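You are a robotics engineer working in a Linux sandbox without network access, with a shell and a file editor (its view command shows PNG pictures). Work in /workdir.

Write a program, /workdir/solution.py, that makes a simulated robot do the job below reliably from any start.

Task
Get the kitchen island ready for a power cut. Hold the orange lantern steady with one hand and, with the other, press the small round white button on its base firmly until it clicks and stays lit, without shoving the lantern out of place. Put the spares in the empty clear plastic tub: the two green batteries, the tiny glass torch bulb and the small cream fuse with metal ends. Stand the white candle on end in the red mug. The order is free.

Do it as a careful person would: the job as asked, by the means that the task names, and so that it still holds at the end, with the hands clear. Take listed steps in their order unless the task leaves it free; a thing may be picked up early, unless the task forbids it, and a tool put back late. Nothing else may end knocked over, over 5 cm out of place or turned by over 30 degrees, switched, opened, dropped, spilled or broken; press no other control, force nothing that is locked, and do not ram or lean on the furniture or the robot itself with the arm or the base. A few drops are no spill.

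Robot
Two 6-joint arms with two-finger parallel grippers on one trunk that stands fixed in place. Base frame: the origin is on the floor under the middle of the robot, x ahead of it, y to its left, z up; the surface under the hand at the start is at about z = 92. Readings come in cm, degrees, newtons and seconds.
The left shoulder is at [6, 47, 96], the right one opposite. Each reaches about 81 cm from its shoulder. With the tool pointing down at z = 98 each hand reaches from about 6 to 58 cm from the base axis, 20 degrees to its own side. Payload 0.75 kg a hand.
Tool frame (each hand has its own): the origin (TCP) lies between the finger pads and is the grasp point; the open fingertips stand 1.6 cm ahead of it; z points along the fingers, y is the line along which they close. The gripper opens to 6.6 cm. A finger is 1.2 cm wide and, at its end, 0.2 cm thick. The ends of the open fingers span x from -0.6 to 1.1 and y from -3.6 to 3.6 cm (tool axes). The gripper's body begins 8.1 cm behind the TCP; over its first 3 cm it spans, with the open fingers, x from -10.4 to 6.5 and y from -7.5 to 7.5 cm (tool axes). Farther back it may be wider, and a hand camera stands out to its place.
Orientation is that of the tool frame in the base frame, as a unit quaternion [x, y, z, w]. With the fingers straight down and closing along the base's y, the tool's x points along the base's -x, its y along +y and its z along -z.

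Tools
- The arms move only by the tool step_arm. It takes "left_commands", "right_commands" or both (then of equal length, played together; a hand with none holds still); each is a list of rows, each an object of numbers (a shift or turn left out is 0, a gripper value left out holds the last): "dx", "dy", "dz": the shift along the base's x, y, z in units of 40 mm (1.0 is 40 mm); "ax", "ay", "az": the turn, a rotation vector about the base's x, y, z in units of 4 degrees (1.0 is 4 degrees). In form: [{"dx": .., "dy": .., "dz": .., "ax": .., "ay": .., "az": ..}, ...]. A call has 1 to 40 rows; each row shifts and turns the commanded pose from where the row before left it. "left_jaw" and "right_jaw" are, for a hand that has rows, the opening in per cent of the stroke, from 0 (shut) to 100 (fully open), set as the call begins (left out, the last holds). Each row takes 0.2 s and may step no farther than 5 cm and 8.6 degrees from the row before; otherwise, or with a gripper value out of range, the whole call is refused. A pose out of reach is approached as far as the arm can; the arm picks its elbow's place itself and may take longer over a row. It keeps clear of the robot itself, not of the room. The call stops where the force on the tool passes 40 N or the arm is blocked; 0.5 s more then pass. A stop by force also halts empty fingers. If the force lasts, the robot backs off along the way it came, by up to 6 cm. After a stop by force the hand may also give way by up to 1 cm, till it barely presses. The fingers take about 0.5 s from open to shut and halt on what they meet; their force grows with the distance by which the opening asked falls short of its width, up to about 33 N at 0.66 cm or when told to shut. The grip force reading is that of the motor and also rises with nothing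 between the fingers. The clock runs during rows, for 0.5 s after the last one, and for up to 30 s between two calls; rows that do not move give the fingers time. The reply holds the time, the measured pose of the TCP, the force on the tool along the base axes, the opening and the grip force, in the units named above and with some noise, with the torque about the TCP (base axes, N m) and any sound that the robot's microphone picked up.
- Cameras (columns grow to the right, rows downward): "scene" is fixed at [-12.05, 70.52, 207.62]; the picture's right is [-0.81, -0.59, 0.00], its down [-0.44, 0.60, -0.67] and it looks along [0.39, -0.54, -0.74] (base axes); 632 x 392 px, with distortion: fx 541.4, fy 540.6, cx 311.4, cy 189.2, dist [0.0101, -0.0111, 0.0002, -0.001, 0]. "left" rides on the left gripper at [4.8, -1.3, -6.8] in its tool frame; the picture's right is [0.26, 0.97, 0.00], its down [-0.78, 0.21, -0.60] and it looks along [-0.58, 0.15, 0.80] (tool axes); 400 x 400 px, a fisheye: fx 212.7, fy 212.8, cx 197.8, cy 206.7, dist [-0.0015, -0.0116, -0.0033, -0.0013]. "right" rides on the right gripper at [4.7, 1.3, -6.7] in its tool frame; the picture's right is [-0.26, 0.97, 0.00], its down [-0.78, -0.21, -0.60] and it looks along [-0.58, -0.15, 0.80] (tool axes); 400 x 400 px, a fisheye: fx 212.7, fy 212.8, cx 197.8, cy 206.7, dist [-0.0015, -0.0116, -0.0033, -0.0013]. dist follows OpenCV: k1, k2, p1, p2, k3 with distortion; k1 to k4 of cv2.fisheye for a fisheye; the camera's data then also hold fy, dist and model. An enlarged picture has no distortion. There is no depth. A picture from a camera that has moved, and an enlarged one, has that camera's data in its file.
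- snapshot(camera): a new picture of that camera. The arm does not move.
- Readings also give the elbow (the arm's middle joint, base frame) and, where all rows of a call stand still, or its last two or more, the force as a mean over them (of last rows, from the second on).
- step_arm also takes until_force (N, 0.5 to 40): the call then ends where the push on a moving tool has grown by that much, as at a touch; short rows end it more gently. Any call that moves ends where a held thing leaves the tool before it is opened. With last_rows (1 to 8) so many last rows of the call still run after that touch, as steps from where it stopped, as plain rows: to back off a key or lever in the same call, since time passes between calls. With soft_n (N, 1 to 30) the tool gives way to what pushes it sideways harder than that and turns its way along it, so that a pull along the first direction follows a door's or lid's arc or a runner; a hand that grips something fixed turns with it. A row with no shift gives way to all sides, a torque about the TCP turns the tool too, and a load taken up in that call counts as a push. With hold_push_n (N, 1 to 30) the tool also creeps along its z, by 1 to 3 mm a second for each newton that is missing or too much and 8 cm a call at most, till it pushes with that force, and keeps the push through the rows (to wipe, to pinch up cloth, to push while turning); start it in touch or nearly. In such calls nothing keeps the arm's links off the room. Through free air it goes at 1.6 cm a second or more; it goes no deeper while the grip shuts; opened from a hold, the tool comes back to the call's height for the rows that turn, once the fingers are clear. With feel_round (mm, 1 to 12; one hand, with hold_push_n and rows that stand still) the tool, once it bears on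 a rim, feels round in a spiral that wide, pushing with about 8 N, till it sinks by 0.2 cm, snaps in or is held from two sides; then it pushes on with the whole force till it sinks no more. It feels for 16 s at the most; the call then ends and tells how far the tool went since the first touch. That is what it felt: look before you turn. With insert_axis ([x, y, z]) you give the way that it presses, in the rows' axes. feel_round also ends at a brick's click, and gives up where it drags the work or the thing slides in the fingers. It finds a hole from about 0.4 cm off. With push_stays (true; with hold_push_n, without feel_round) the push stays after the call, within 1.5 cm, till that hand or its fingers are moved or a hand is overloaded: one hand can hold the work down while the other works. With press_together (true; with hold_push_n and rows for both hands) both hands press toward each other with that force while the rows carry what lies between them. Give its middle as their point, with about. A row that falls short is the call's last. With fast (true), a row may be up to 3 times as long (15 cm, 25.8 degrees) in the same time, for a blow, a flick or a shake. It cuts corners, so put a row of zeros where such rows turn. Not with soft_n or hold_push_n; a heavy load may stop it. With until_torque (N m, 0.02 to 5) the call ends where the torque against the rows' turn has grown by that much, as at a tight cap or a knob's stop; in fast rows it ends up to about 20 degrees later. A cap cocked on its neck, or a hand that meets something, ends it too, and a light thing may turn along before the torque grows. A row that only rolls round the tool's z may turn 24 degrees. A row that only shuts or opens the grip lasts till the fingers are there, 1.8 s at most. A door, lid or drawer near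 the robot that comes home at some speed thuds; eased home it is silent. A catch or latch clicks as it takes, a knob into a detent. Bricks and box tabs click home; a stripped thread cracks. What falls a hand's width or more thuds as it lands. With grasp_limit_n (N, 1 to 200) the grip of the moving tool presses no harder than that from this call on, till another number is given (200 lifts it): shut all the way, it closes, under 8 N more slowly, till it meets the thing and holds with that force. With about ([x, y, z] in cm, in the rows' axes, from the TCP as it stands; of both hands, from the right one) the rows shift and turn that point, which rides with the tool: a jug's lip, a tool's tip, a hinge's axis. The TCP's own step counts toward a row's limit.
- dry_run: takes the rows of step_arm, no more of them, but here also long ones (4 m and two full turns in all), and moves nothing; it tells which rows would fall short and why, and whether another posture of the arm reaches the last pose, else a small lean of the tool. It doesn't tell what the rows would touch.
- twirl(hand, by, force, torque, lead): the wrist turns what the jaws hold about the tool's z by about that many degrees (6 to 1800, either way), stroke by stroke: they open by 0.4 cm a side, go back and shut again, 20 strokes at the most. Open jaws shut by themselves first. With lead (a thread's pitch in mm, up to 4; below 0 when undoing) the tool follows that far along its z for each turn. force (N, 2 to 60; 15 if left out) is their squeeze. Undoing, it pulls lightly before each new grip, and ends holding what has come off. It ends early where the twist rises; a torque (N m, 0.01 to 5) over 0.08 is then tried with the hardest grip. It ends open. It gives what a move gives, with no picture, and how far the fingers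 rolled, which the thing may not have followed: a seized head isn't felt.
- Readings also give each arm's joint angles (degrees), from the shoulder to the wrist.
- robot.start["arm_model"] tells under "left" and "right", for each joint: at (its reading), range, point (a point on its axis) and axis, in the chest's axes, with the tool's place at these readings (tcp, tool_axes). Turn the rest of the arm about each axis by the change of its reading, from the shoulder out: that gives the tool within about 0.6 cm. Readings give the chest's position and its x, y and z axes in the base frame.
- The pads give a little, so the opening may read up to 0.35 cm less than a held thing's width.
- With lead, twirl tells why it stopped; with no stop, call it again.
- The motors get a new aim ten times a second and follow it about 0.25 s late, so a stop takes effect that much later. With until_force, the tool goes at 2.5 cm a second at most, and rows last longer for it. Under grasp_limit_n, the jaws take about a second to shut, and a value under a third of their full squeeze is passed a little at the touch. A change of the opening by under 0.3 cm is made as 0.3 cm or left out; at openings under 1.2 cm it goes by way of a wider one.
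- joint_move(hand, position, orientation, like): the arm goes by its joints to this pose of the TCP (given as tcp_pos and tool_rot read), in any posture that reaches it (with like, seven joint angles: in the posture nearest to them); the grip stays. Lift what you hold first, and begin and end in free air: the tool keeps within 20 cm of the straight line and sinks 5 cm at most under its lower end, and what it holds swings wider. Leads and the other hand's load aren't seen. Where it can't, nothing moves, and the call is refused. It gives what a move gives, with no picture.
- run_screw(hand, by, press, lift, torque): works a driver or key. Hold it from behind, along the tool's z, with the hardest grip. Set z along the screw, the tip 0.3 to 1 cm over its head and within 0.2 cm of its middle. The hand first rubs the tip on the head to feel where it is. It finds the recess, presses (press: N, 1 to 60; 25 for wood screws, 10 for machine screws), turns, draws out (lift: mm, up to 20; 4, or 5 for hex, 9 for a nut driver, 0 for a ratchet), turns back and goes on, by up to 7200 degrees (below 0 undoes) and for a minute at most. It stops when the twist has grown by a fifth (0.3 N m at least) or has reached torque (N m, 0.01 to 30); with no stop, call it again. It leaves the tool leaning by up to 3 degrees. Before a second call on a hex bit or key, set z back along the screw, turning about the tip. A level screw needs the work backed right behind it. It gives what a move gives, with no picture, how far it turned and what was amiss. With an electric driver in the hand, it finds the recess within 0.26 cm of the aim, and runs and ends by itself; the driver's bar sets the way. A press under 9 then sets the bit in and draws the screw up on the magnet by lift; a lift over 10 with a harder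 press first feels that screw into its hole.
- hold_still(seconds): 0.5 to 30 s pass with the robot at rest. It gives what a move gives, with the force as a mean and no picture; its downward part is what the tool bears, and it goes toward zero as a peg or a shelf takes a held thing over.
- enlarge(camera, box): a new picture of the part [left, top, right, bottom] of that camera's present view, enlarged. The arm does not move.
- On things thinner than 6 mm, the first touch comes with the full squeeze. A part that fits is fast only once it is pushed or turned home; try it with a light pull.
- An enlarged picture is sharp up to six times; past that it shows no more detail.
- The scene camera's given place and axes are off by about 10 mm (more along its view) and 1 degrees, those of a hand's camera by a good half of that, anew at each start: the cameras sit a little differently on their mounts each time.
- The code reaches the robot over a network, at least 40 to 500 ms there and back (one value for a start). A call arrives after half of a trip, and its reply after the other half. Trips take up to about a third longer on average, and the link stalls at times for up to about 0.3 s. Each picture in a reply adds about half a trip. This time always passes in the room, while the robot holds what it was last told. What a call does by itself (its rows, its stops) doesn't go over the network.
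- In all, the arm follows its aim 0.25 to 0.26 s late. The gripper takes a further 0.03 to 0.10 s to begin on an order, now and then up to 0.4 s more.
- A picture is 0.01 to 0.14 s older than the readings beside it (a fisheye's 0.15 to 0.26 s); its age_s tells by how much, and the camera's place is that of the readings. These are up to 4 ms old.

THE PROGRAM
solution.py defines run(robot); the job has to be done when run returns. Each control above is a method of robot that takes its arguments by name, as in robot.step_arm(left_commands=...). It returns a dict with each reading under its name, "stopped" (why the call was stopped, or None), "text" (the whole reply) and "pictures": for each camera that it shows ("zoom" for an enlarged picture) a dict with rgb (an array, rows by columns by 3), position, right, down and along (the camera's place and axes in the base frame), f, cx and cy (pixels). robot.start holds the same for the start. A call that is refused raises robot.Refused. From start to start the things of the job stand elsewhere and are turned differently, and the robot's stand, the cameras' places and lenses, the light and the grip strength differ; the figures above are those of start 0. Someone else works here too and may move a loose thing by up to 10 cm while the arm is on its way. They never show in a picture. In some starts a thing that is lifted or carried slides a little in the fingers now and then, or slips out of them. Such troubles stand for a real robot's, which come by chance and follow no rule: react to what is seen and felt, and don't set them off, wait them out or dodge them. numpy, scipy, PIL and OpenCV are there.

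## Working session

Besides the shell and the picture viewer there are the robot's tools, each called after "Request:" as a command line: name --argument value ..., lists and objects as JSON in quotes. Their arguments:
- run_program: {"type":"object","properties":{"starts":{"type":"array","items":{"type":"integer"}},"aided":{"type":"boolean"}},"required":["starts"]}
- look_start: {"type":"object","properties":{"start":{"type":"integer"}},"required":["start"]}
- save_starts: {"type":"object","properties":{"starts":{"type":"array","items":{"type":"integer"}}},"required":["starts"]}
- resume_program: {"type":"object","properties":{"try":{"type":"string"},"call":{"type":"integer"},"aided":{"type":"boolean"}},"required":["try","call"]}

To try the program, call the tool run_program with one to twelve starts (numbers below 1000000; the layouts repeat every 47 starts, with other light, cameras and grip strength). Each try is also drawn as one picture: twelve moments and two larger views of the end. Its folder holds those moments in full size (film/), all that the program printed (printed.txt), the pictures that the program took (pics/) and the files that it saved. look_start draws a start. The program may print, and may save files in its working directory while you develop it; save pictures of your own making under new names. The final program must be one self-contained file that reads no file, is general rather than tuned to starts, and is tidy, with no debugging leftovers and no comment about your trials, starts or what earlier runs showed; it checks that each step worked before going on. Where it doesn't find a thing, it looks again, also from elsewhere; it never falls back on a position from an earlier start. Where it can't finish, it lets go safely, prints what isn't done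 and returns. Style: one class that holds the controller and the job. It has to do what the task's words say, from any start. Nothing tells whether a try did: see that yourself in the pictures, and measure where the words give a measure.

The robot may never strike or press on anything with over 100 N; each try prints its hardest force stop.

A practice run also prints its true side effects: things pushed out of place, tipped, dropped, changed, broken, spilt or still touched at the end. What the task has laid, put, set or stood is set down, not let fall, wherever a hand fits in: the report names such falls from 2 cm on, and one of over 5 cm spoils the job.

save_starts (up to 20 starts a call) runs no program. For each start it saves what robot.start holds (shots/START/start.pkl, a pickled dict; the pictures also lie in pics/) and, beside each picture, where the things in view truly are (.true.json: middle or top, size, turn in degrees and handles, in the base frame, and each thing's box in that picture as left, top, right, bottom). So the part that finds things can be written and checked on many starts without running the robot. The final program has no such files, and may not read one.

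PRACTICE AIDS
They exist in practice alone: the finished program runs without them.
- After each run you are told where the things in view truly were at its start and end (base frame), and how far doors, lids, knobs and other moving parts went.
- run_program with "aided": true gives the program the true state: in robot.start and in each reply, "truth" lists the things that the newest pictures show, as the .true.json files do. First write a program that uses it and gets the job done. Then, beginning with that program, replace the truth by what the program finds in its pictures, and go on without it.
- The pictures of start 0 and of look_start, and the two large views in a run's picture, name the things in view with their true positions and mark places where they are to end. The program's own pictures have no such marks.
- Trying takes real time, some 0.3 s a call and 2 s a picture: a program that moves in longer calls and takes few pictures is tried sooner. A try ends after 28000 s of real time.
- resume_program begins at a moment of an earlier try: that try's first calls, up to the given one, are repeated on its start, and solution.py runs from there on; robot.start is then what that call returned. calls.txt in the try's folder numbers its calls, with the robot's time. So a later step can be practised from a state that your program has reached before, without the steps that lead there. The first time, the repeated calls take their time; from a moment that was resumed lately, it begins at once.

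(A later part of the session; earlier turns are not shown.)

```bash
cd /workdir; cat src/00_head.py src/10_geom.py
```

```text
"""Gets the kitchen island ready for a power cut.

The scene camera's pictures are joined into a chart of the worktop's grain.
Each hand picture is matched to that chart, which tells where the hand truly
is. Things are found by fitting simple solids to their colours and edges, and
every move is planned against those solids.

Lengths are in cm, angles in degrees and forces in N, all in the base frame.
"""
from types import SimpleNamespace

import cv2
import numpy as np
from scipy.optimize import least_squares, minimize
from scipy.spatial.transform import Rotation

TOP = 92.0                              # height of the worktop
UP = np.array([0.0, 0.0, 1.0])
DOWN = np.diag([-1.0, 1.0, -1.0])       # the tool, pointing straight down
CELL = 0.12                             # size of a cell of the chart
CHART_LOW = np.array([20.0, -80.0])
CHART_SHAPE = (600, 1320)
WORK_LOW, WORK_HIGH = np.array([28.0, -62.0]), np.array([74.0, 60.0])
FREE_DEPTH = 28.0                       # of the worktop's front strip, which holds only the job's things

STROKE = 6.6                            # full opening of a gripper
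TIP = np.array([0.25, 0.0, 1.6])        # middle of the fingertips, tool frame
TIP_HALF_WIDTH = 0.5
JOINT_SPREAD = np.array([1.5, 1.0, 1.0, 4.0, 1.5, 2.0])    # likely errors of the joints' readings
STIFFNESS = np.array([6.0, 2.6, 7.0, 1.2, 0.9, 0.4])       # of the joints, N m a degree
POSE_SPREAD = np.array([0.2, 0.2, 0.2, 0.5, 0.5, 0.5])     # likely errors of the pose once those are known

BAR = 26.2                              # height of the lantern's handle
BUTTON = np.array([0.0, -6.6, 4.5])     # middle of the button's face, lantern frame
TUB_STRAIGHT, TUB_CORNER, TUB_HEIGHT = 3.7, 2.2, 7.0
TUB_FLOOR, MUG_FLOOR = 0.4, 0.6
LANTERN_WEIGHT = 5.8


class Setback(Exception):
    """A step did not work and may be tried afresh."""


# ---------------------------------------------------------------- geometry

def unit(v):
    v = np.asarray(v, float)
    return v / (np.linalg.norm(v, axis=-1, keepdims=True) + 1e-12)


def length(v):
    return np.sqrt(np.einsum("...i,...i", v, v))


def turn(vector):
    """The rotation matrix of a rotation vector."""
    return Rotation.from_rotvec(vector, degrees=True).as_matrix()


def turn_between(start, end):
    """The rotation vector that takes one orientation to another."""
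    return Rotation.from_matrix(end @ np.swapaxes(start, -1, -2)).as_rotvec(degrees=True)


def about(axis, angle):
    """Rotation matrices about the x (0), y (1) or z (2) axis."""
    angle = np.radians(angle)
    i, j = (axis + 1) % 3, (axis + 2) % 3
    matrix = np.zeros(np.shape(angle) + (3, 3))
    matrix[..., axis, axis] = 1
    matrix[..., i, i] = matrix[..., j, j] = np.cos(angle)
    matrix[..., j, i] = np.sin(angle)
    matrix[..., i, j] = -np.sin(angle)
    return matrix


def heading(angle):
    return about(2, angle)[..., 0]


def bearing(v):
    return np.degrees(np.arctan2(v[..., 1], v[..., 0]))


def wrap(angle):
    return (angle + 180) % 360 - 180


def frame(z, y):
    """Tool orientations that point along z and close as nearly as may be along y."""
    z = unit(z)
    x = unit(np.cross(y, z))
    return np.stack(np.broadcast_arrays(x, np.cross(z, x), z), axis=-1)


def at_height(point, height):
    return np.array([point[0], point[1], TOP + height])


def among(options, index):
    """Some or one of a set of options, whose properties are arrays."""
    return SimpleNamespace(**{name: values[index] for name, values in vars(options).items()})


def cheapest(plans):
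    """The cheapest of some plans, or None if none is possible."""
    return min((plan for plan in plans if plan and np.isfinite(plan.cost)), key=lambda plan: plan.cost, default=None)


def ring(centre, axis, radius, count=24):
    a = unit(np.cross(axis, UP if abs(unit(axis)[2]) < 0.9 else [1.0, 0, 0]))
    b = np.cross(unit(axis), a)
    angle = np.linspace(0, 2 * np.pi, count, endpoint=False)[:, None]
    return centre + radius * (a * np.cos(angle) + b * np.sin(angle))


# -------------------------------------------------------------- kinematics

def make_arm(name, start):
    """An arm's dimensions and state. Mirrored joints are given a common sense."""
    model = start["arm_model"][name]
    joints = [i for i, (low, high) in enumerate(model["range"]) if high > low]
    points, axes = np.array(model["point"])[joints], np.array(model["axis"])[joints]
    shoulder, elbow, wrist, tcp = points[1], points[2], points[4], np.array(model["tcp"])
    sense = np.ones(6)
    sense[[0, 3, 5]] = np.sign([axes[0] @ UP, axes[3] @ (wrist - elbow), axes[5] @ (tcp - wrist)])
    q = np.array(model["at"])[joints] * sense
    lean = np.degrees(np.arctan2((elbow - shoulder) @ heading(q[0]), (elbow - shoulder)[2]))
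    limits = np.sort(np.array(model["range"])[joints] * sense[:, None], axis=1)
    return SimpleNamespace(
        name=name, joints=joints, sense=sense, low=limits[:, 0], high=limits[:, 1],
        shoulder=shoulder + start["chest position"], crook=lean - q[1],
        links=length([elbow - shoulder, wrist - elbow, tcp - wrist]),
        way=np.ones(6), friction=np.full(6, 0.8), aim=None, burden=np.zeros(3),
        offsets=np.zeros(6), slip=np.zeros(6), fixes=[], lens=None, lens_axes=None, lens_error=np.zeros(3),
        opening=STROKE, held=None, way_out=None)


def chain(arm, q):
    """Elbow, wrist and TCP positions, and the forearm's and the tool's orientations."""
    q = np.asarray(q, float)
    swing = about(2, q[..., 0])
    elbow = arm.shoulder + arm.links[0] * (swing @ about(1, q[..., 1] + arm.crook))[..., 2]
    forearm = swing @ about(1, q[..., 1] + q[..., 2]) @ about(2, q[..., 3])
    wrist = elbow + arm.links[1] * forearm[..., 2]
    tool = forearm @ about(1, q[..., 4]) @ about(2, q[..., 5])
    return elbow, wrist, wrist + arm.links[2] * tool[..., 2], forearm, tool


def forward(arm, q):
    _, _, tcp, _, tool = chain(arm, q)
    return tcp, tool


def inverse(arm, tcp, tool, branch):
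    """Joint angles for tool poses; branch is the sign of the wrist's bend."""
    upper, lower, hand = arm.links
    reach = tcp - hand * tool[..., 2] - arm.shoulder
    span = length(reach)
    bend = np.arccos(np.clip((span ** 2 - upper ** 2 - lower ** 2) / (2 * upper * lower), -1, 1))
    lean = np.arccos(reach[..., 2] / span) - np.arctan2(lower * np.sin(bend), upper + lower * np.cos(bend))
    swing, lean, bend = bearing(reach), np.degrees(lean), np.degrees(bend)
    rest = np.swapaxes(about(2, swing) @ about(1, lean + bend), -1, -2) @ tool
    roll = np.arctan2(branch * rest[..., 1, 2], branch * rest[..., 0, 2])
    pitch = branch * np.arccos(np.clip(rest[..., 2, 2], -1, 1))
    spin = np.arctan2(branch * rest[..., 2, 1], -branch * rest[..., 2, 0])
    return np.stack([swing, lean - arm.crook, bend + arm.crook, *np.degrees([roll, pitch, spin])], axis=-1)


def comfort(arm, q):
    """Degrees to the nearest joint limit or singular posture; negative if there is none to spare."""
    motor = q - arm.offsets
    limits = np.minimum(motor - arm.low - 4, arm.high - 4 - motor).min(axis=-1)
    elbow = np.minimum(q[..., 2] - arm.crook - 27, 150 - q[..., 2])
    return np.minimum(limits, np.minimum(elbow, np.abs(q[..., 4]) - 11))


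def effort(start, end):
    """A small cost for going from one posture to another, most for bending the wrist the other way."""
    return np.abs(end - start) @ [1, 1, 1, 1, 1, 0.6] / 100 + (start[..., 4] * end[..., 4] < 0)


def joint_torques(arm, q, force):
    """The torques (N m) with which the fingertips exert a force."""
    elbow, wrist, tcp, forearm, tool = chain(arm, q)
    across = about(2, q[0])[:, 1]
    axes = np.array([UP, across, across, forearm[:, 2], forearm[:, 1], tool[:, 2]])
    levers = tcp + tool @ TIP - np.array([arm.shoulder, arm.shoulder, elbow, wrist, wrist, wrist])
    return np.cross(axes, levers) @ force / 100


def trail(arm, q, way):
    """How far the aim has to lead each joint that moves forward (way 1) or backward (-1)."""
    reach = length((chain(arm, q)[1] - arm.shoulder)[:2])
    return way * arm.friction * [0.2, 0.14 + 0.018 * reach, 0.45, 0.3, 0.3, 0.3] - [0, 0.3 + 0.018 * reach, 0.3, 0, 0.1, 0]


# -------------------------------------------------------------- collisions

def hand_spheres(arm, opening):
    """Spheres (x, y, z, radius) in the tool frame that cover the hand."""
    side = 1 if arm.shoulder[1] < 0 else -1
    spheres = [(0, 0, -20, 4.0), (0, 0, -15.5, 3.8), (-1, 0, -11.5, 3.3), (-5, 0, -11.3, 2.2),
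               (-8.2, 0, -11, 3.2), (5.2, 1.45 * side, -7.6, 1.4), (3.3, 1.45 * side, -8.1, 0.8)]
    spheres += [(x, y, -8.5, 1.45) for x in (-1.2, 1.2) for y in np.linspace(-6.4, 6.4, 7)]
    for back, radius in ((0.15, 0.15), (0.7, 0.26), (1.4, 0.4), (2.3, 0.58), (3.5, 0.82), (5.0, 1.12), (7.0, 1.3)):
        spread = min(TIP_HALF_WIDTH + 0.35 * back, 2.8) - radius
        middle = TIP[0] * max(0.0, 1 - back / 7)
        spheres += [(middle + x, sign * (opening / 2 + radius), TIP[2] - back, radius)
                    for x in (-spread, 0, spread) for sign in (-1, 1)]
    return np.array(spheres, float)


def arm_spheres(arm, q, opening, load=None):
    """Centres and radii of the spheres that cover an arm, its hand and the load, given as spheres in the tool frame."""
    elbow, wrist, tcp, _, tool = chain(arm, q)
    local = hand_spheres(arm, opening)
    if load is not None:
        local = np.vstack([local, load])
    hand = tcp[..., None, :] + local[:, :3] @ np.swapaxes(tool, -1, -2)
    links = [arm.shoulder + (elbow - arm.shoulder) * t for t in (0.6, 0.8, 1.0)]
    links += [elbow + (wrist - elbow) * t for t in (0.17, 0.33, 0.5, 0.67, 0.83)]
    centres = np.concatenate([np.stack(links, axis=-2), hand], axis=-2)
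    return centres, np.r_[np.full(len(links), 3.8), local[:, 3]]


def box_distance(a, b):
    """Signed distance from a rectangle, given how far a point lies beyond each pair of sides."""
    return np.hypot(np.maximum(a, 0), np.maximum(b, 0)) + np.minimum(np.maximum(a, b), 0)


def cylinder(start, end, radius):
    """A cylinder with flat ends, as a distance function."""
    axis, middle, half = unit(end - start), (start + end) / 2, length(end - start) / 2

    def distance(p):
        along = (p - middle) @ axis
        return box_distance(length(p - middle - along[..., None] * axis) - radius, np.abs(along) - half)
    return distance


def rod(start, end, radius):
    """A rod with round ends, as a distance function."""
    def distance(p):
        along = np.clip(np.sum((p - start) * (end - start), axis=-1) / (length(end - start) ** 2 + 1e-9), 0, 1)
        return length(p - start - along[..., None] * (end - start)) - radius
    return distance


MAST = rod(np.array([-3.0, 0, TOP]), np.array([-3.0, 0, 200]), 9.0)


def worktop(p):
    return p[..., 2] - TOP


def eased(solid, point):
    """A solid that gives way round a point where the fingertips are meant to come close."""
    return lambda p: solid(p) + 1.5 * np.exp(-(length(p - point) / 3) ** 4)


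def clearance(centres, radii, solids):
    """The least gap between sets of spheres and any of the solids."""
    gap = np.full(centres.shape[:-2], 8.0)
    for solid in solids:
        if centres.size and solid(centres[..., ::9, :]).min() < 22:
            gap = np.minimum(gap, (solid(centres) - radii).min(axis=-1))
    return gap


def arm_solids(arm, q):
    """An arm at rest, as solids for the other one to avoid."""
    elbow, wrist, tcp, _, tool = chain(arm, q)
    half = arm.opening / 2 + 1
    rods = [((0, 0, -20), (0, 0, -11.5), 4.0), ((-3, 0, -11), (-8.2, 0, -11), 3.2),
            ((0, -6, -8.5), (0, 6, -8.5), 2.7), ((0, 0, -8), (5.2, 0, -7.6), 2.9),
            ((0, -half, -4.5), (0, half, -4.5), 3.0), ((0, -half, 0.3), (0, half, 0.3), 1.4)]
    return ([rod(arm.shoulder, elbow, 4.5), rod(elbow, wrist, 4.0)]
            + [rod(tcp + tool @ start, tcp + tool @ end, radius) for start, end, radius in rods])


def own_gap(arm, q, centres, radii):
    """The gap between a hand, with its load, and the links of its own arm."""
    elbow, wrist = (point[..., None, :] for point in chain(arm, q)[:2])
    links = [rod(elbow, wrist, 2.8), rod(arm.shoulder, elbow, 4.0), rod(arm.shoulder - 12 * UP, arm.shoulder, 9.0)]
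    return clearance(centres[..., 11:, :], radii[11:], links)
```

```bash
cd /workdir; cat src/20_views.py src/30_things.py
```

```text
# ------------------------------------------------------- cameras and chart

def make_view(picture):
    """A picture with its camera; seen marks the pixels that show the room."""
    rgb = picture["rgb"]
    return SimpleNamespace(
        rgb=rgb, seen=np.ones(rgb.shape[:2], np.uint8), cues={}, white=None,
        position=np.array(picture["position"], float),
        axes=Rotation.from_matrix(np.stack([picture[a] for a in ("right", "down", "along")], 1)).as_matrix(),
        focal=np.array([picture["f"], picture.get("fy", picture["f"])]),
        centre=np.array([picture["cx"], picture["cy"]]),
        model=picture.get("model"), dist=picture.get("dist"))


def moved(view, change):
    """The view with its camera shifted and turned."""
    return SimpleNamespace(**{**vars(view), "position": view.position + change[:3],
                              "axes": turn(change[3:]) @ view.axes})


def project(view, points):
    x, y, z = np.moveaxis((points - view.position) @ view.axes, -1, 0)
    k = view.dist
    if view.model == "fisheye":
        off = np.hypot(x, y) + 1e-9
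        angle = np.minimum(np.arctan2(off, z), 1.5)
        a2 = angle ** 2
        scale = angle * (1 + a2 * (k[0] + a2 * (k[1] + a2 * (k[2] + a2 * k[3])))) / off
        x, y = x * scale, y * scale
    else:
        x, y = x / np.maximum(z, 0.1), y / np.maximum(z, 0.1)
        if view.model == "radial":
            r2 = np.minimum(x * x + y * y, 2)
            scale = 1 + r2 * (k[0] + r2 * (k[1] + r2 * k[4]))
            x, y = (x * scale + 2 * k[2] * x * y + k[3] * (r2 + 2 * x * x),
                    y * scale + k[2] * (r2 + 2 * y * y) + 2 * k[3] * x * y)
    return view.centre + view.focal * np.stack([x, y], axis=-1)


def sample(image, pixels):
    """An image's values at some pixels; zero outside it."""
    count = pixels.size // 2
    grid = np.resize(np.clip(pixels, -9, 9999).astype(np.float32), (count // 256 + 1, 256, 2))
    values = cv2.remap(image.astype(np.float32, copy=False), grid, None, cv2.INTER_LINEAR)
    return values.reshape((-1,) + image.shape[2:])[:count].reshape(pixels.shape[:-1] + image.shape[2:])


def blur(image, sigma):
    return cv2.GaussianBlur(image.astype(np.float32, copy=False), (0, 0), sigma)


def masked_blur(image, mask, sigma):
    return blur(image * mask, sigma) / (blur(mask, sigma) + 1e-3)


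def grow(mask, radius):
    """A mask widened by some pixels, or narrowed if the radius is negative."""
    kernel = cv2.getStructuringElement(cv2.MORPH_ELLIPSE, (2 * abs(radius) + 1,) * 2)
    return (cv2.dilate if radius > 0 else cv2.erode)(mask.astype(np.uint8), kernel)


def paint(canvas, pixels, value):
    """Fills the convex outline of some pixels."""
    hull = cv2.convexHull(np.round(np.clip(pixels, -3000, 3000) * 16).astype(np.int32))
    cv2.fillConvexPoly(canvas, hull, value, cv2.LINE_8, 4)


def finger_outline(side, opening):
    """Points along the edges of one finger, in the tool frame."""
    back = np.linspace(0, 7.5, 16)
    spread = np.minimum(TIP_HALF_WIDTH + 0.36 * back, 2.9)
    middle = TIP[0] * (1 - back / 7.5)
    faces = (0.05 * back, np.minimum(0.15 + 0.43 * back, 2.7))
    return np.vstack([np.stack([middle + edge * spread, side * (opening / 2 + face), TIP[2] - back], 1)
                      for edge in (-1, 1) for face in faces])


def plane_grid(low, shape, height=0.0, cell=CELL):
    x, y = np.meshgrid(*(low[i] + cell * np.arange(shape[i]) for i in (0, 1)), indexing="ij")
    return np.stack([x, y, np.full_like(x, TOP + height)], axis=-1)


def footprint(view, slope=2.2):
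    """The window of the chart that a view shows well, its points, pixels and valid cells."""
    coarse = plane_grid(CHART_LOW, np.array(CHART_SHAPE) // 12, cell=12 * CELL)

    def shown(points):
        pixels, ray = project(view, points), points - view.position
        return pixels, (sample(view.seen, pixels) > 0.99) & (length(ray[..., :2]) < -slope * ray[..., 2])

    cells = 12 * np.argwhere(shown(coarse)[1])
    if len(cells) < 8:
        return None
    low, high = np.maximum(cells.min(0) - 12, 0), np.minimum(cells.max(0) + 12, CHART_SHAPE)
    points = plane_grid(CHART_LOW + CELL * low, high - low)
    return (slice(low[0], high[0]), slice(low[1], high[1])), points, *shown(points)


def worktop_colour(view):
    """The colour of the worktop in a view: the commonest bright, greyish one on its plane."""
    points = plane_grid(WORK_LOW, (WORK_HIGH - WORK_LOW).astype(int) * 2, cell=0.5)
    pixels = project(view, points)
    colours = sample(view.rgb, pixels)[sample(view.seen, pixels) > 0.99]
    if len(colours) < 200:
        colours = view.rgb[view.seen > 0].astype(float)
    level = colours.mean(1)
    grey = np.ptp(colours, axis=1) < 0.33 * level + 1
    if grey.sum() < 50:
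        return np.full(3, 170.0)
    return np.median(colours[grey & (level > 0.72 * np.percentile(level[grey], 85))], axis=0)


def tones(view):
    """Per pixel and relative to the worktop: log brightness, log red/green and log green/blue."""
    if "tones" not in view.cues:
        logs = np.log((view.rgb + np.float32(6)) / (view.white + 6).astype(np.float32))
        view.cues["tones"] = np.stack([np.log(np.exp(logs).mean(2)), logs[..., 0] - logs[..., 1],
                                       logs[..., 1] - logs[..., 2]], axis=-1)
    return view.cues["tones"]


def grain(view):
    """The worktop's grain as seen from above: window, points, pixels, pattern and valid cells."""
    found = footprint(view)
    if found is None:
        return None
    window, points, pixels, valid = found
    tone = sample(tones(view), pixels)
    soft = blur(tone, 1.5)
    valid = grow(valid & (soft[..., 0] > -0.85) & (length(soft[..., 1:]) < 0.17), -2).astype(np.float32)
    detail = masked_blur(tone[..., 0], valid, 1.2) - masked_blur(tone[..., 0], valid, 5)
    strength = np.sqrt(masked_blur(detail ** 2, valid, 12) + 5e-5)
    return window, points, pixels, np.clip(detail / strength, -2, 2) * valid, valid


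def match_grain(chart, view, search, half):
    """Finds patches of a view in the chart. Gives where they seem to lie, where they do, and their number."""
    found = grain(view)
    if found is None:
        return np.zeros((0, 3)), np.zeros((0, 3)), 0
    window, points, _, pattern, valid = found
    padded = cv2.copyMakeBorder(chart, *[search + half] * 4, cv2.BORDER_CONSTANT, value=0)
    usable = cv2.blur(valid * (chart[window] != 0), (2 * half,) * 2, borderType=cv2.BORDER_CONSTANT) > 0.65
    usable[:half], usable[-half:], usable[:, :half], usable[:, -half:] = False, False, False, False
    stride = int(np.clip(np.sqrt(usable.sum() / 220), half // 2, 40))
    tried = stride * np.argwhere(usable[::stride, ::stride])
    seems, lies = [], []
    for i, j in tried:
        patch = pattern[i - half:i + half, j - half:j + half]
        row, col, size = i + window[0].start, j + window[1].start, 2 * (search + half)
        fit = cv2.matchTemplate(padded[row:row + size, col:col + size], patch, cv2.TM_CCORR)
        a, b = np.unravel_index(fit.argmax(), fit.shape)
        if 0 < min(a, b) and max(a, b) < 2 * search and fit[a, b] > 0.3 * np.sum(patch ** 2):
            fine = [(low - high) / (2 * (low - 2 * peak + high) - 1e-9)
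                    for low, peak, high in (fit[a - 1:a + 2, b], fit[a, b - 1:b + 2])]
            seems.append(points[i, j])
            lies.append(points[i, j] + CELL * np.array([a - search + fine[0], b - search + fine[1], 0]))
    return np.array(seems), np.array(lies), len(tried)


def register(chart, view, doubt):
    """Corrects a hand camera's pose by the chart, or gives None if the match is poor.

    doubt is how many times the usual error the pose may be off.
    """
    change, spread = np.zeros(6), doubt * np.array([0.5, 0.5, 0.5, 1.0, 1.0, 1.0])
    for search, half, tolerance in ((int(20 * doubt), 18, 0.2 + 0.1 * doubt), (9, 13, 0.2), (4, 13, 0.15)):
        guess = moved(view, change)
        seems, lies, tried = match_grain(chart, guess, search, half)
        if len(seems) < 10:
            return None
        agree = cv2.findHomography(seems[:, :2], lies[:, :2], cv2.RANSAC, tolerance, maxIters=6000)[1].ravel() > 0
        if agree.sum() < 10:
            return None
        points, pixels = lies[agree], project(guess, seems[agree])
        change = least_squares(lambda c: np.r_[(project(moved(view, c), points) - pixels).ravel() / 1.5, c / spread],
                               change, loss="soft_l1", f_scale=0.5).x
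    fixed = moved(view, change)
    misfit = np.median(length(project(fixed, points) - pixels))
    if len(points) < max(14, 0.45 * tried) or misfit > 1.5 or np.abs(change / spread).max() > 5:
        return None
    fixed.points, fixed.pixels = points, pixels
    return fixed


def finger_corners(opening):
    """The corners of both fingertips that face the hand camera, in the tool frame."""
    return np.array([TIP + [TIP_HALF_WIDTH, side * (opening / 2 + 0.1), 0] for side in (-1, 1)])


def camera_offset(views, opening):
    """How far a hand camera sits from its given place, judged by where it sees the open fingertips.

    The views are given in the tool frame. Only the fingers are dark in all of them.
    """
    level = np.max([tones(view)[..., 0] for view in views], axis=0)
    level = cv2.resize(np.exp(np.minimum(level, 0)), None, fx=4, fy=4, interpolation=cv2.INTER_CUBIC)
    view, corners, found = views[0], finger_corners(opening), []
    blobs = cv2.connectedComponents(grow(grow(level < 0.55, -3), 3))[1]
    for side, corner in zip((-1, 1), corners):
        expected = project(view, corner)
        edges = unit(project(view, corner + np.array([[-1, 0, 0], [0.36, 0.43 * side, -1]])) - expected)
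        rows, cols = np.nonzero(blobs)
        pixels = (np.stack([cols, rows], 1) - 1.5) / 4
        labels = blobs[rows, cols]
        body = length(pixels - project(view, corner + [0, 0.9 * side, -2.5])) < 45
        if not body.any():
            return None
        pixels = pixels[(labels == np.bincount(labels[body]).argmax()) & (length(pixels - expected) < 60)]
        if not len(pixels):
            return None
        ahead = pixels @ -unit(edges.sum(0))
        found.append(pixels[ahead > ahead.max() - 0.3].mean(0))
    fit = least_squares(lambda shift: (project(view, corners - shift) - found).ravel(), np.zeros(3))
    return fit.x if np.abs(fit.fun).max() < 2.5 and length(fit.x) < 2.2 else None


def front_edge(chart):
    """The x of the worktop's edge that faces the robot."""
    covered = (chart != 0).mean(axis=1)
    fullest = np.argmax(np.convolve(covered, np.ones(41), "same"))
    return CHART_LOW[0] + CELL * np.flatnonzero(np.r_[True, covered[:fullest] < 0.55 * covered[fullest]])[-1]


def spaced(low, high, size):
    """Where to begin pieces of a size so that they cover a range and overlap a little."""
    count = max(1, int(np.ceil((high - low - 0.06 * size) / (0.94 * size))))
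    return np.linspace(low, high - size, count) if count > 1 else [(low + high - size) / 2]


def mosaic(tiles, whole):
    """Joins enlargements of one camera, evening out their exposure by its whole picture."""
    focal = tiles[0].focal
    corners = np.array([(corner - tile.centre) / tile.focal * focal for tile in tiles
                        for corner in (np.zeros(2), np.array(tile.rgb.shape[1::-1]))])
    centre, size = -corners.min(0), tuple(np.ptp(corners, axis=0).astype(int).tolist())
    total, weight = np.zeros(size[::-1] + (3,), np.float32), np.zeros(size[::-1], np.float32)
    for tile in tiles:
        rows, cols = tile.rgb.shape[:2]
        pixels = np.stack(np.meshgrid(np.arange(8, cols, 8), np.arange(8, rows, 8)), axis=-1).astype(float)
        rays = np.dstack([(pixels - tile.centre) / tile.focal, np.ones(pixels.shape[:2])]) @ tile.axes.T
        own, wanted = sample(blur(tile.rgb, 2), pixels), sample(whole.rgb, project(whole, tile.position + 100 * rays))
        usable = (own.min(2) > 40) & (own.max(2) < 245) & (wanted.min(2) > 40)
        gain = np.median(wanted[usable] / own[usable], axis=0) if usable.sum() > 20 else np.ones(3)
        scale = focal / tile.focal
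        warp = np.c_[np.diag(scale), centre - scale * tile.centre]
        inside = np.minimum.outer(np.minimum(np.arange(rows), np.arange(rows)[::-1]),
                                  np.minimum(np.arange(cols), np.arange(cols)[::-1]))
        share = cv2.warpAffine(np.clip(inside - 2, 0, 20).astype(np.float32), warp, size)
        total += share[..., None] * cv2.warpAffine((tile.rgb * gain).astype(np.float32), warp, size, flags=cv2.INTER_CUBIC)
        weight += share
    return SimpleNamespace(**{**vars(tiles[0]), "centre": centre, "seen": (weight > 0).astype(np.uint8),
                              "rgb": np.clip(total / np.maximum(weight, 1e-6)[..., None], 0, None)})


# ------------------------------------------------------------------ things

# Each kind of thing as cylinders (from, to, radius) in its own frame, whose origin is on the worktop.
SHAPES = {
    "lantern": [((0, 0, 0), (0, 0, 11.2), 6.0), ((0, 0, 19.4), (0, 0, 20.6), 5.4), ((0, 0, 11), (0, 0, 21.3), 4.4),
                ((0, 0, 21), (0, 0, 22.1), 2.2), ((-4.6, 0, BAR), (4.6, 0, BAR), 0.55),
                ((-4.1, 0, 21), (-4.1, 0, BAR), 0.55), ((4.1, 0, 21), (4.1, 0, BAR), 0.55),
                ((7, 0, 2), (7, 0, 8.5), 0.9), ((7.4, 0, 2.6), (10.9, 0, 2.6), 1.05)],
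    "mug": [((0, 0, 0), (0, 0, 9), 3.9), ((5.6, 0, 1.5), (5.6, 0, 8.2), 2.2)],
    "tub": [((0, 0, 0), (0, 0, TUB_HEIGHT), TUB_STRAIGHT + TUB_CORNER)],
    "battery": [((0, 0, 0), (0, 0, 6), 1.7)],
    "lying battery": [((-3, 0, 1.7), (3, 0, 1.7), 1.7)],
    "fuse": [((-2.5, 0, 0.7), (2.5, 0, 0.7), 0.7)],
    "bulb": [((-1.4, 0, 0.6), (1.4, 0, 0.6), 0.6)],
    "candle": [((-8, 0, 1.05), (8, 0, 1.05), 1.05)],
    "standing candle": [((0, 0, 0), (0, 0, 17.5), 1.5)],
}

# How each kind is gripped: its width, the opening on the way to it and the force.
GRIPS = {"lantern": (1.0, 3.8, 200), "battery": (3.4, 5.6, 200), "lying battery": (3.4, 5.2, 200),
         "fuse": (1.4, 3.0, 20), "bulb": (1.1, 2.7, 7), "candle": (2.1, 3.6, 200)}


def make_thing(kind, centre, yaw=0.0, score=0.0):
    """A thing is home once it is where the job wants it, and refound if it was missed but had not moved."""
    return SimpleNamespace(kind=kind, centre=np.array(centre, float), yaw=float(yaw), score=score, home=False, refound=False)


def on(thing, points):
    """Points of a thing's own frame, in the base frame."""
    return thing.centre + np.asarray(points, float) @ about(2, thing.yaw).T


def tub_walls(tub):
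    def distance(p):
        x, y, z = np.moveaxis((p - tub.centre) @ about(2, tub.yaw), -1, 0)
        side = box_distance(np.abs(x) - TUB_STRAIGHT, np.abs(y) - TUB_STRAIGHT) - TUB_CORNER + 0.05 * (TUB_HEIGHT - z)
        return box_distance(np.abs(side) - 0.15, z - TUB_HEIGHT)
    return distance


def thing_solids(thing):
    if thing.kind == "tub":
        return [tub_walls(thing)]
    return [cylinder(*on(thing, [start, end]), radius) for start, end, radius in SHAPES[thing.kind]]


def thing_spheres(kind):
    """Centres, in its own frame, and radii of spheres that fill a kind of thing."""
    centres, radii = [], []
    for start, end, radius in SHAPES[kind]:
        start, end = np.array([start, end], float)
        inset = unit(end - start) * min(0.6 * radius, length(end - start) / 2)
        count = int(length(end - start) / radius / 1.5) + 1 + (length(end - start) > 2 * radius)
        centres += list(np.linspace(start + inset, end - inset, count))
        radii += [radius] * count
    return np.array(centres), np.array(radii)


def room_for(kind, origins, facings, solids):
    """The gap that a kind of thing leaves to some solids at each of some poses."""
    centres, radii = thing_spheres(kind)
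    return clearance(origins[..., None, :] + centres @ np.swapaxes(facings, -1, -2), radii, solids)


def back_of_worktop(edge):
    """Where glasses and dishes stand, and the tall machines behind them, as one solid."""
    def distance(p):
        depth, height = p[..., 0] - edge, p[..., 2] - TOP
        return np.minimum(box_distance(FREE_DEPTH - depth, height - 10), box_distance(FREE_DEPTH + 14 - depth, height - 45))
    return distance


def grasps(kind, random, count):
    """Random grasps in a thing's own frame: the TCPs, the tool's orientations and what each costs."""
    def drawn(limit):
        return random.uniform(-limit, limit, count)

    tools = DOWN @ about(2, 180 * random.integers(0, 2, count))
    if kind == "battery":
        tools = about(2, drawn(180)) @ about(1, drawn(55)) @ tools
        points, depths, costs = np.array([0, 0, 4.6]), np.full(count, 1.1), 1.5 * np.abs(tools[:, 2, 0])
    elif kind == "lantern":
        tools = about(0, drawn(100)) @ about(1, drawn(75)) @ tools
        points, depths, costs = np.array([0, 0, BAR]), np.full(count, 1.3), 1.5 * np.abs(tools[:, 2, 1])
    else:
        radius, opening = SHAPES[kind][0][2], GRIPS[kind][1]
        tools = about(0, drawn(22) * np.abs(drawn(1))) @ about(1, drawn(50)) @ tools
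        points = np.c_[(kind == "candle") * (4.5 + drawn(1.2)), np.zeros(count), np.full(count, radius)]
        spare = radius - 0.1 - (opening / 2 + 0.2) * np.abs(tools[:, 2, 1])
        depths = np.minimum((spare - TIP_HALF_WIDTH * np.abs(tools[:, 2, 0])) / -tools[:, 2, 2], 1.2)
        costs = np.where(spare > 0.1, 6 * np.abs(tools[:, 2, 1]) + np.abs(tools[:, 2, 0]), np.inf)
    return points + depths[:, None] * tools[..., 2] - tools @ TIP, tools, costs


def presses(lantern, random, count):
    """Random poses of a shut hand with its tip on the button: the TCPs, the orientations and what each costs."""
    inward = heading(lantern.yaw + 90)
    tools = frame(inward + random.normal(0, 0.7, (count, 3)), random.normal(size=(count, 3)))
    push = inward @ tools
    tip_first = (push[:, 2] > 0.15 + np.abs(push[:, :2]) @ [0.36, 0.43]) & (tools[:, 2, 2] < 0)
    costs = 5 * (1 - push[:, 2]) + 6 * np.maximum(-push[:, 0], 0)
    return on(lantern, BUTTON) - touch_points(tools, inward), tools, np.where(tip_first, costs, np.inf)


def touch_points(tools, way):
    """From the TCP to where a shut hand first touches what it moves toward."""
    leading = TIP + [TIP_HALF_WIDTH, 0.15, 0] * np.clip(2 * way @ tools, -1, 1)
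    return np.einsum("...ij,...j", tools, leading)
```

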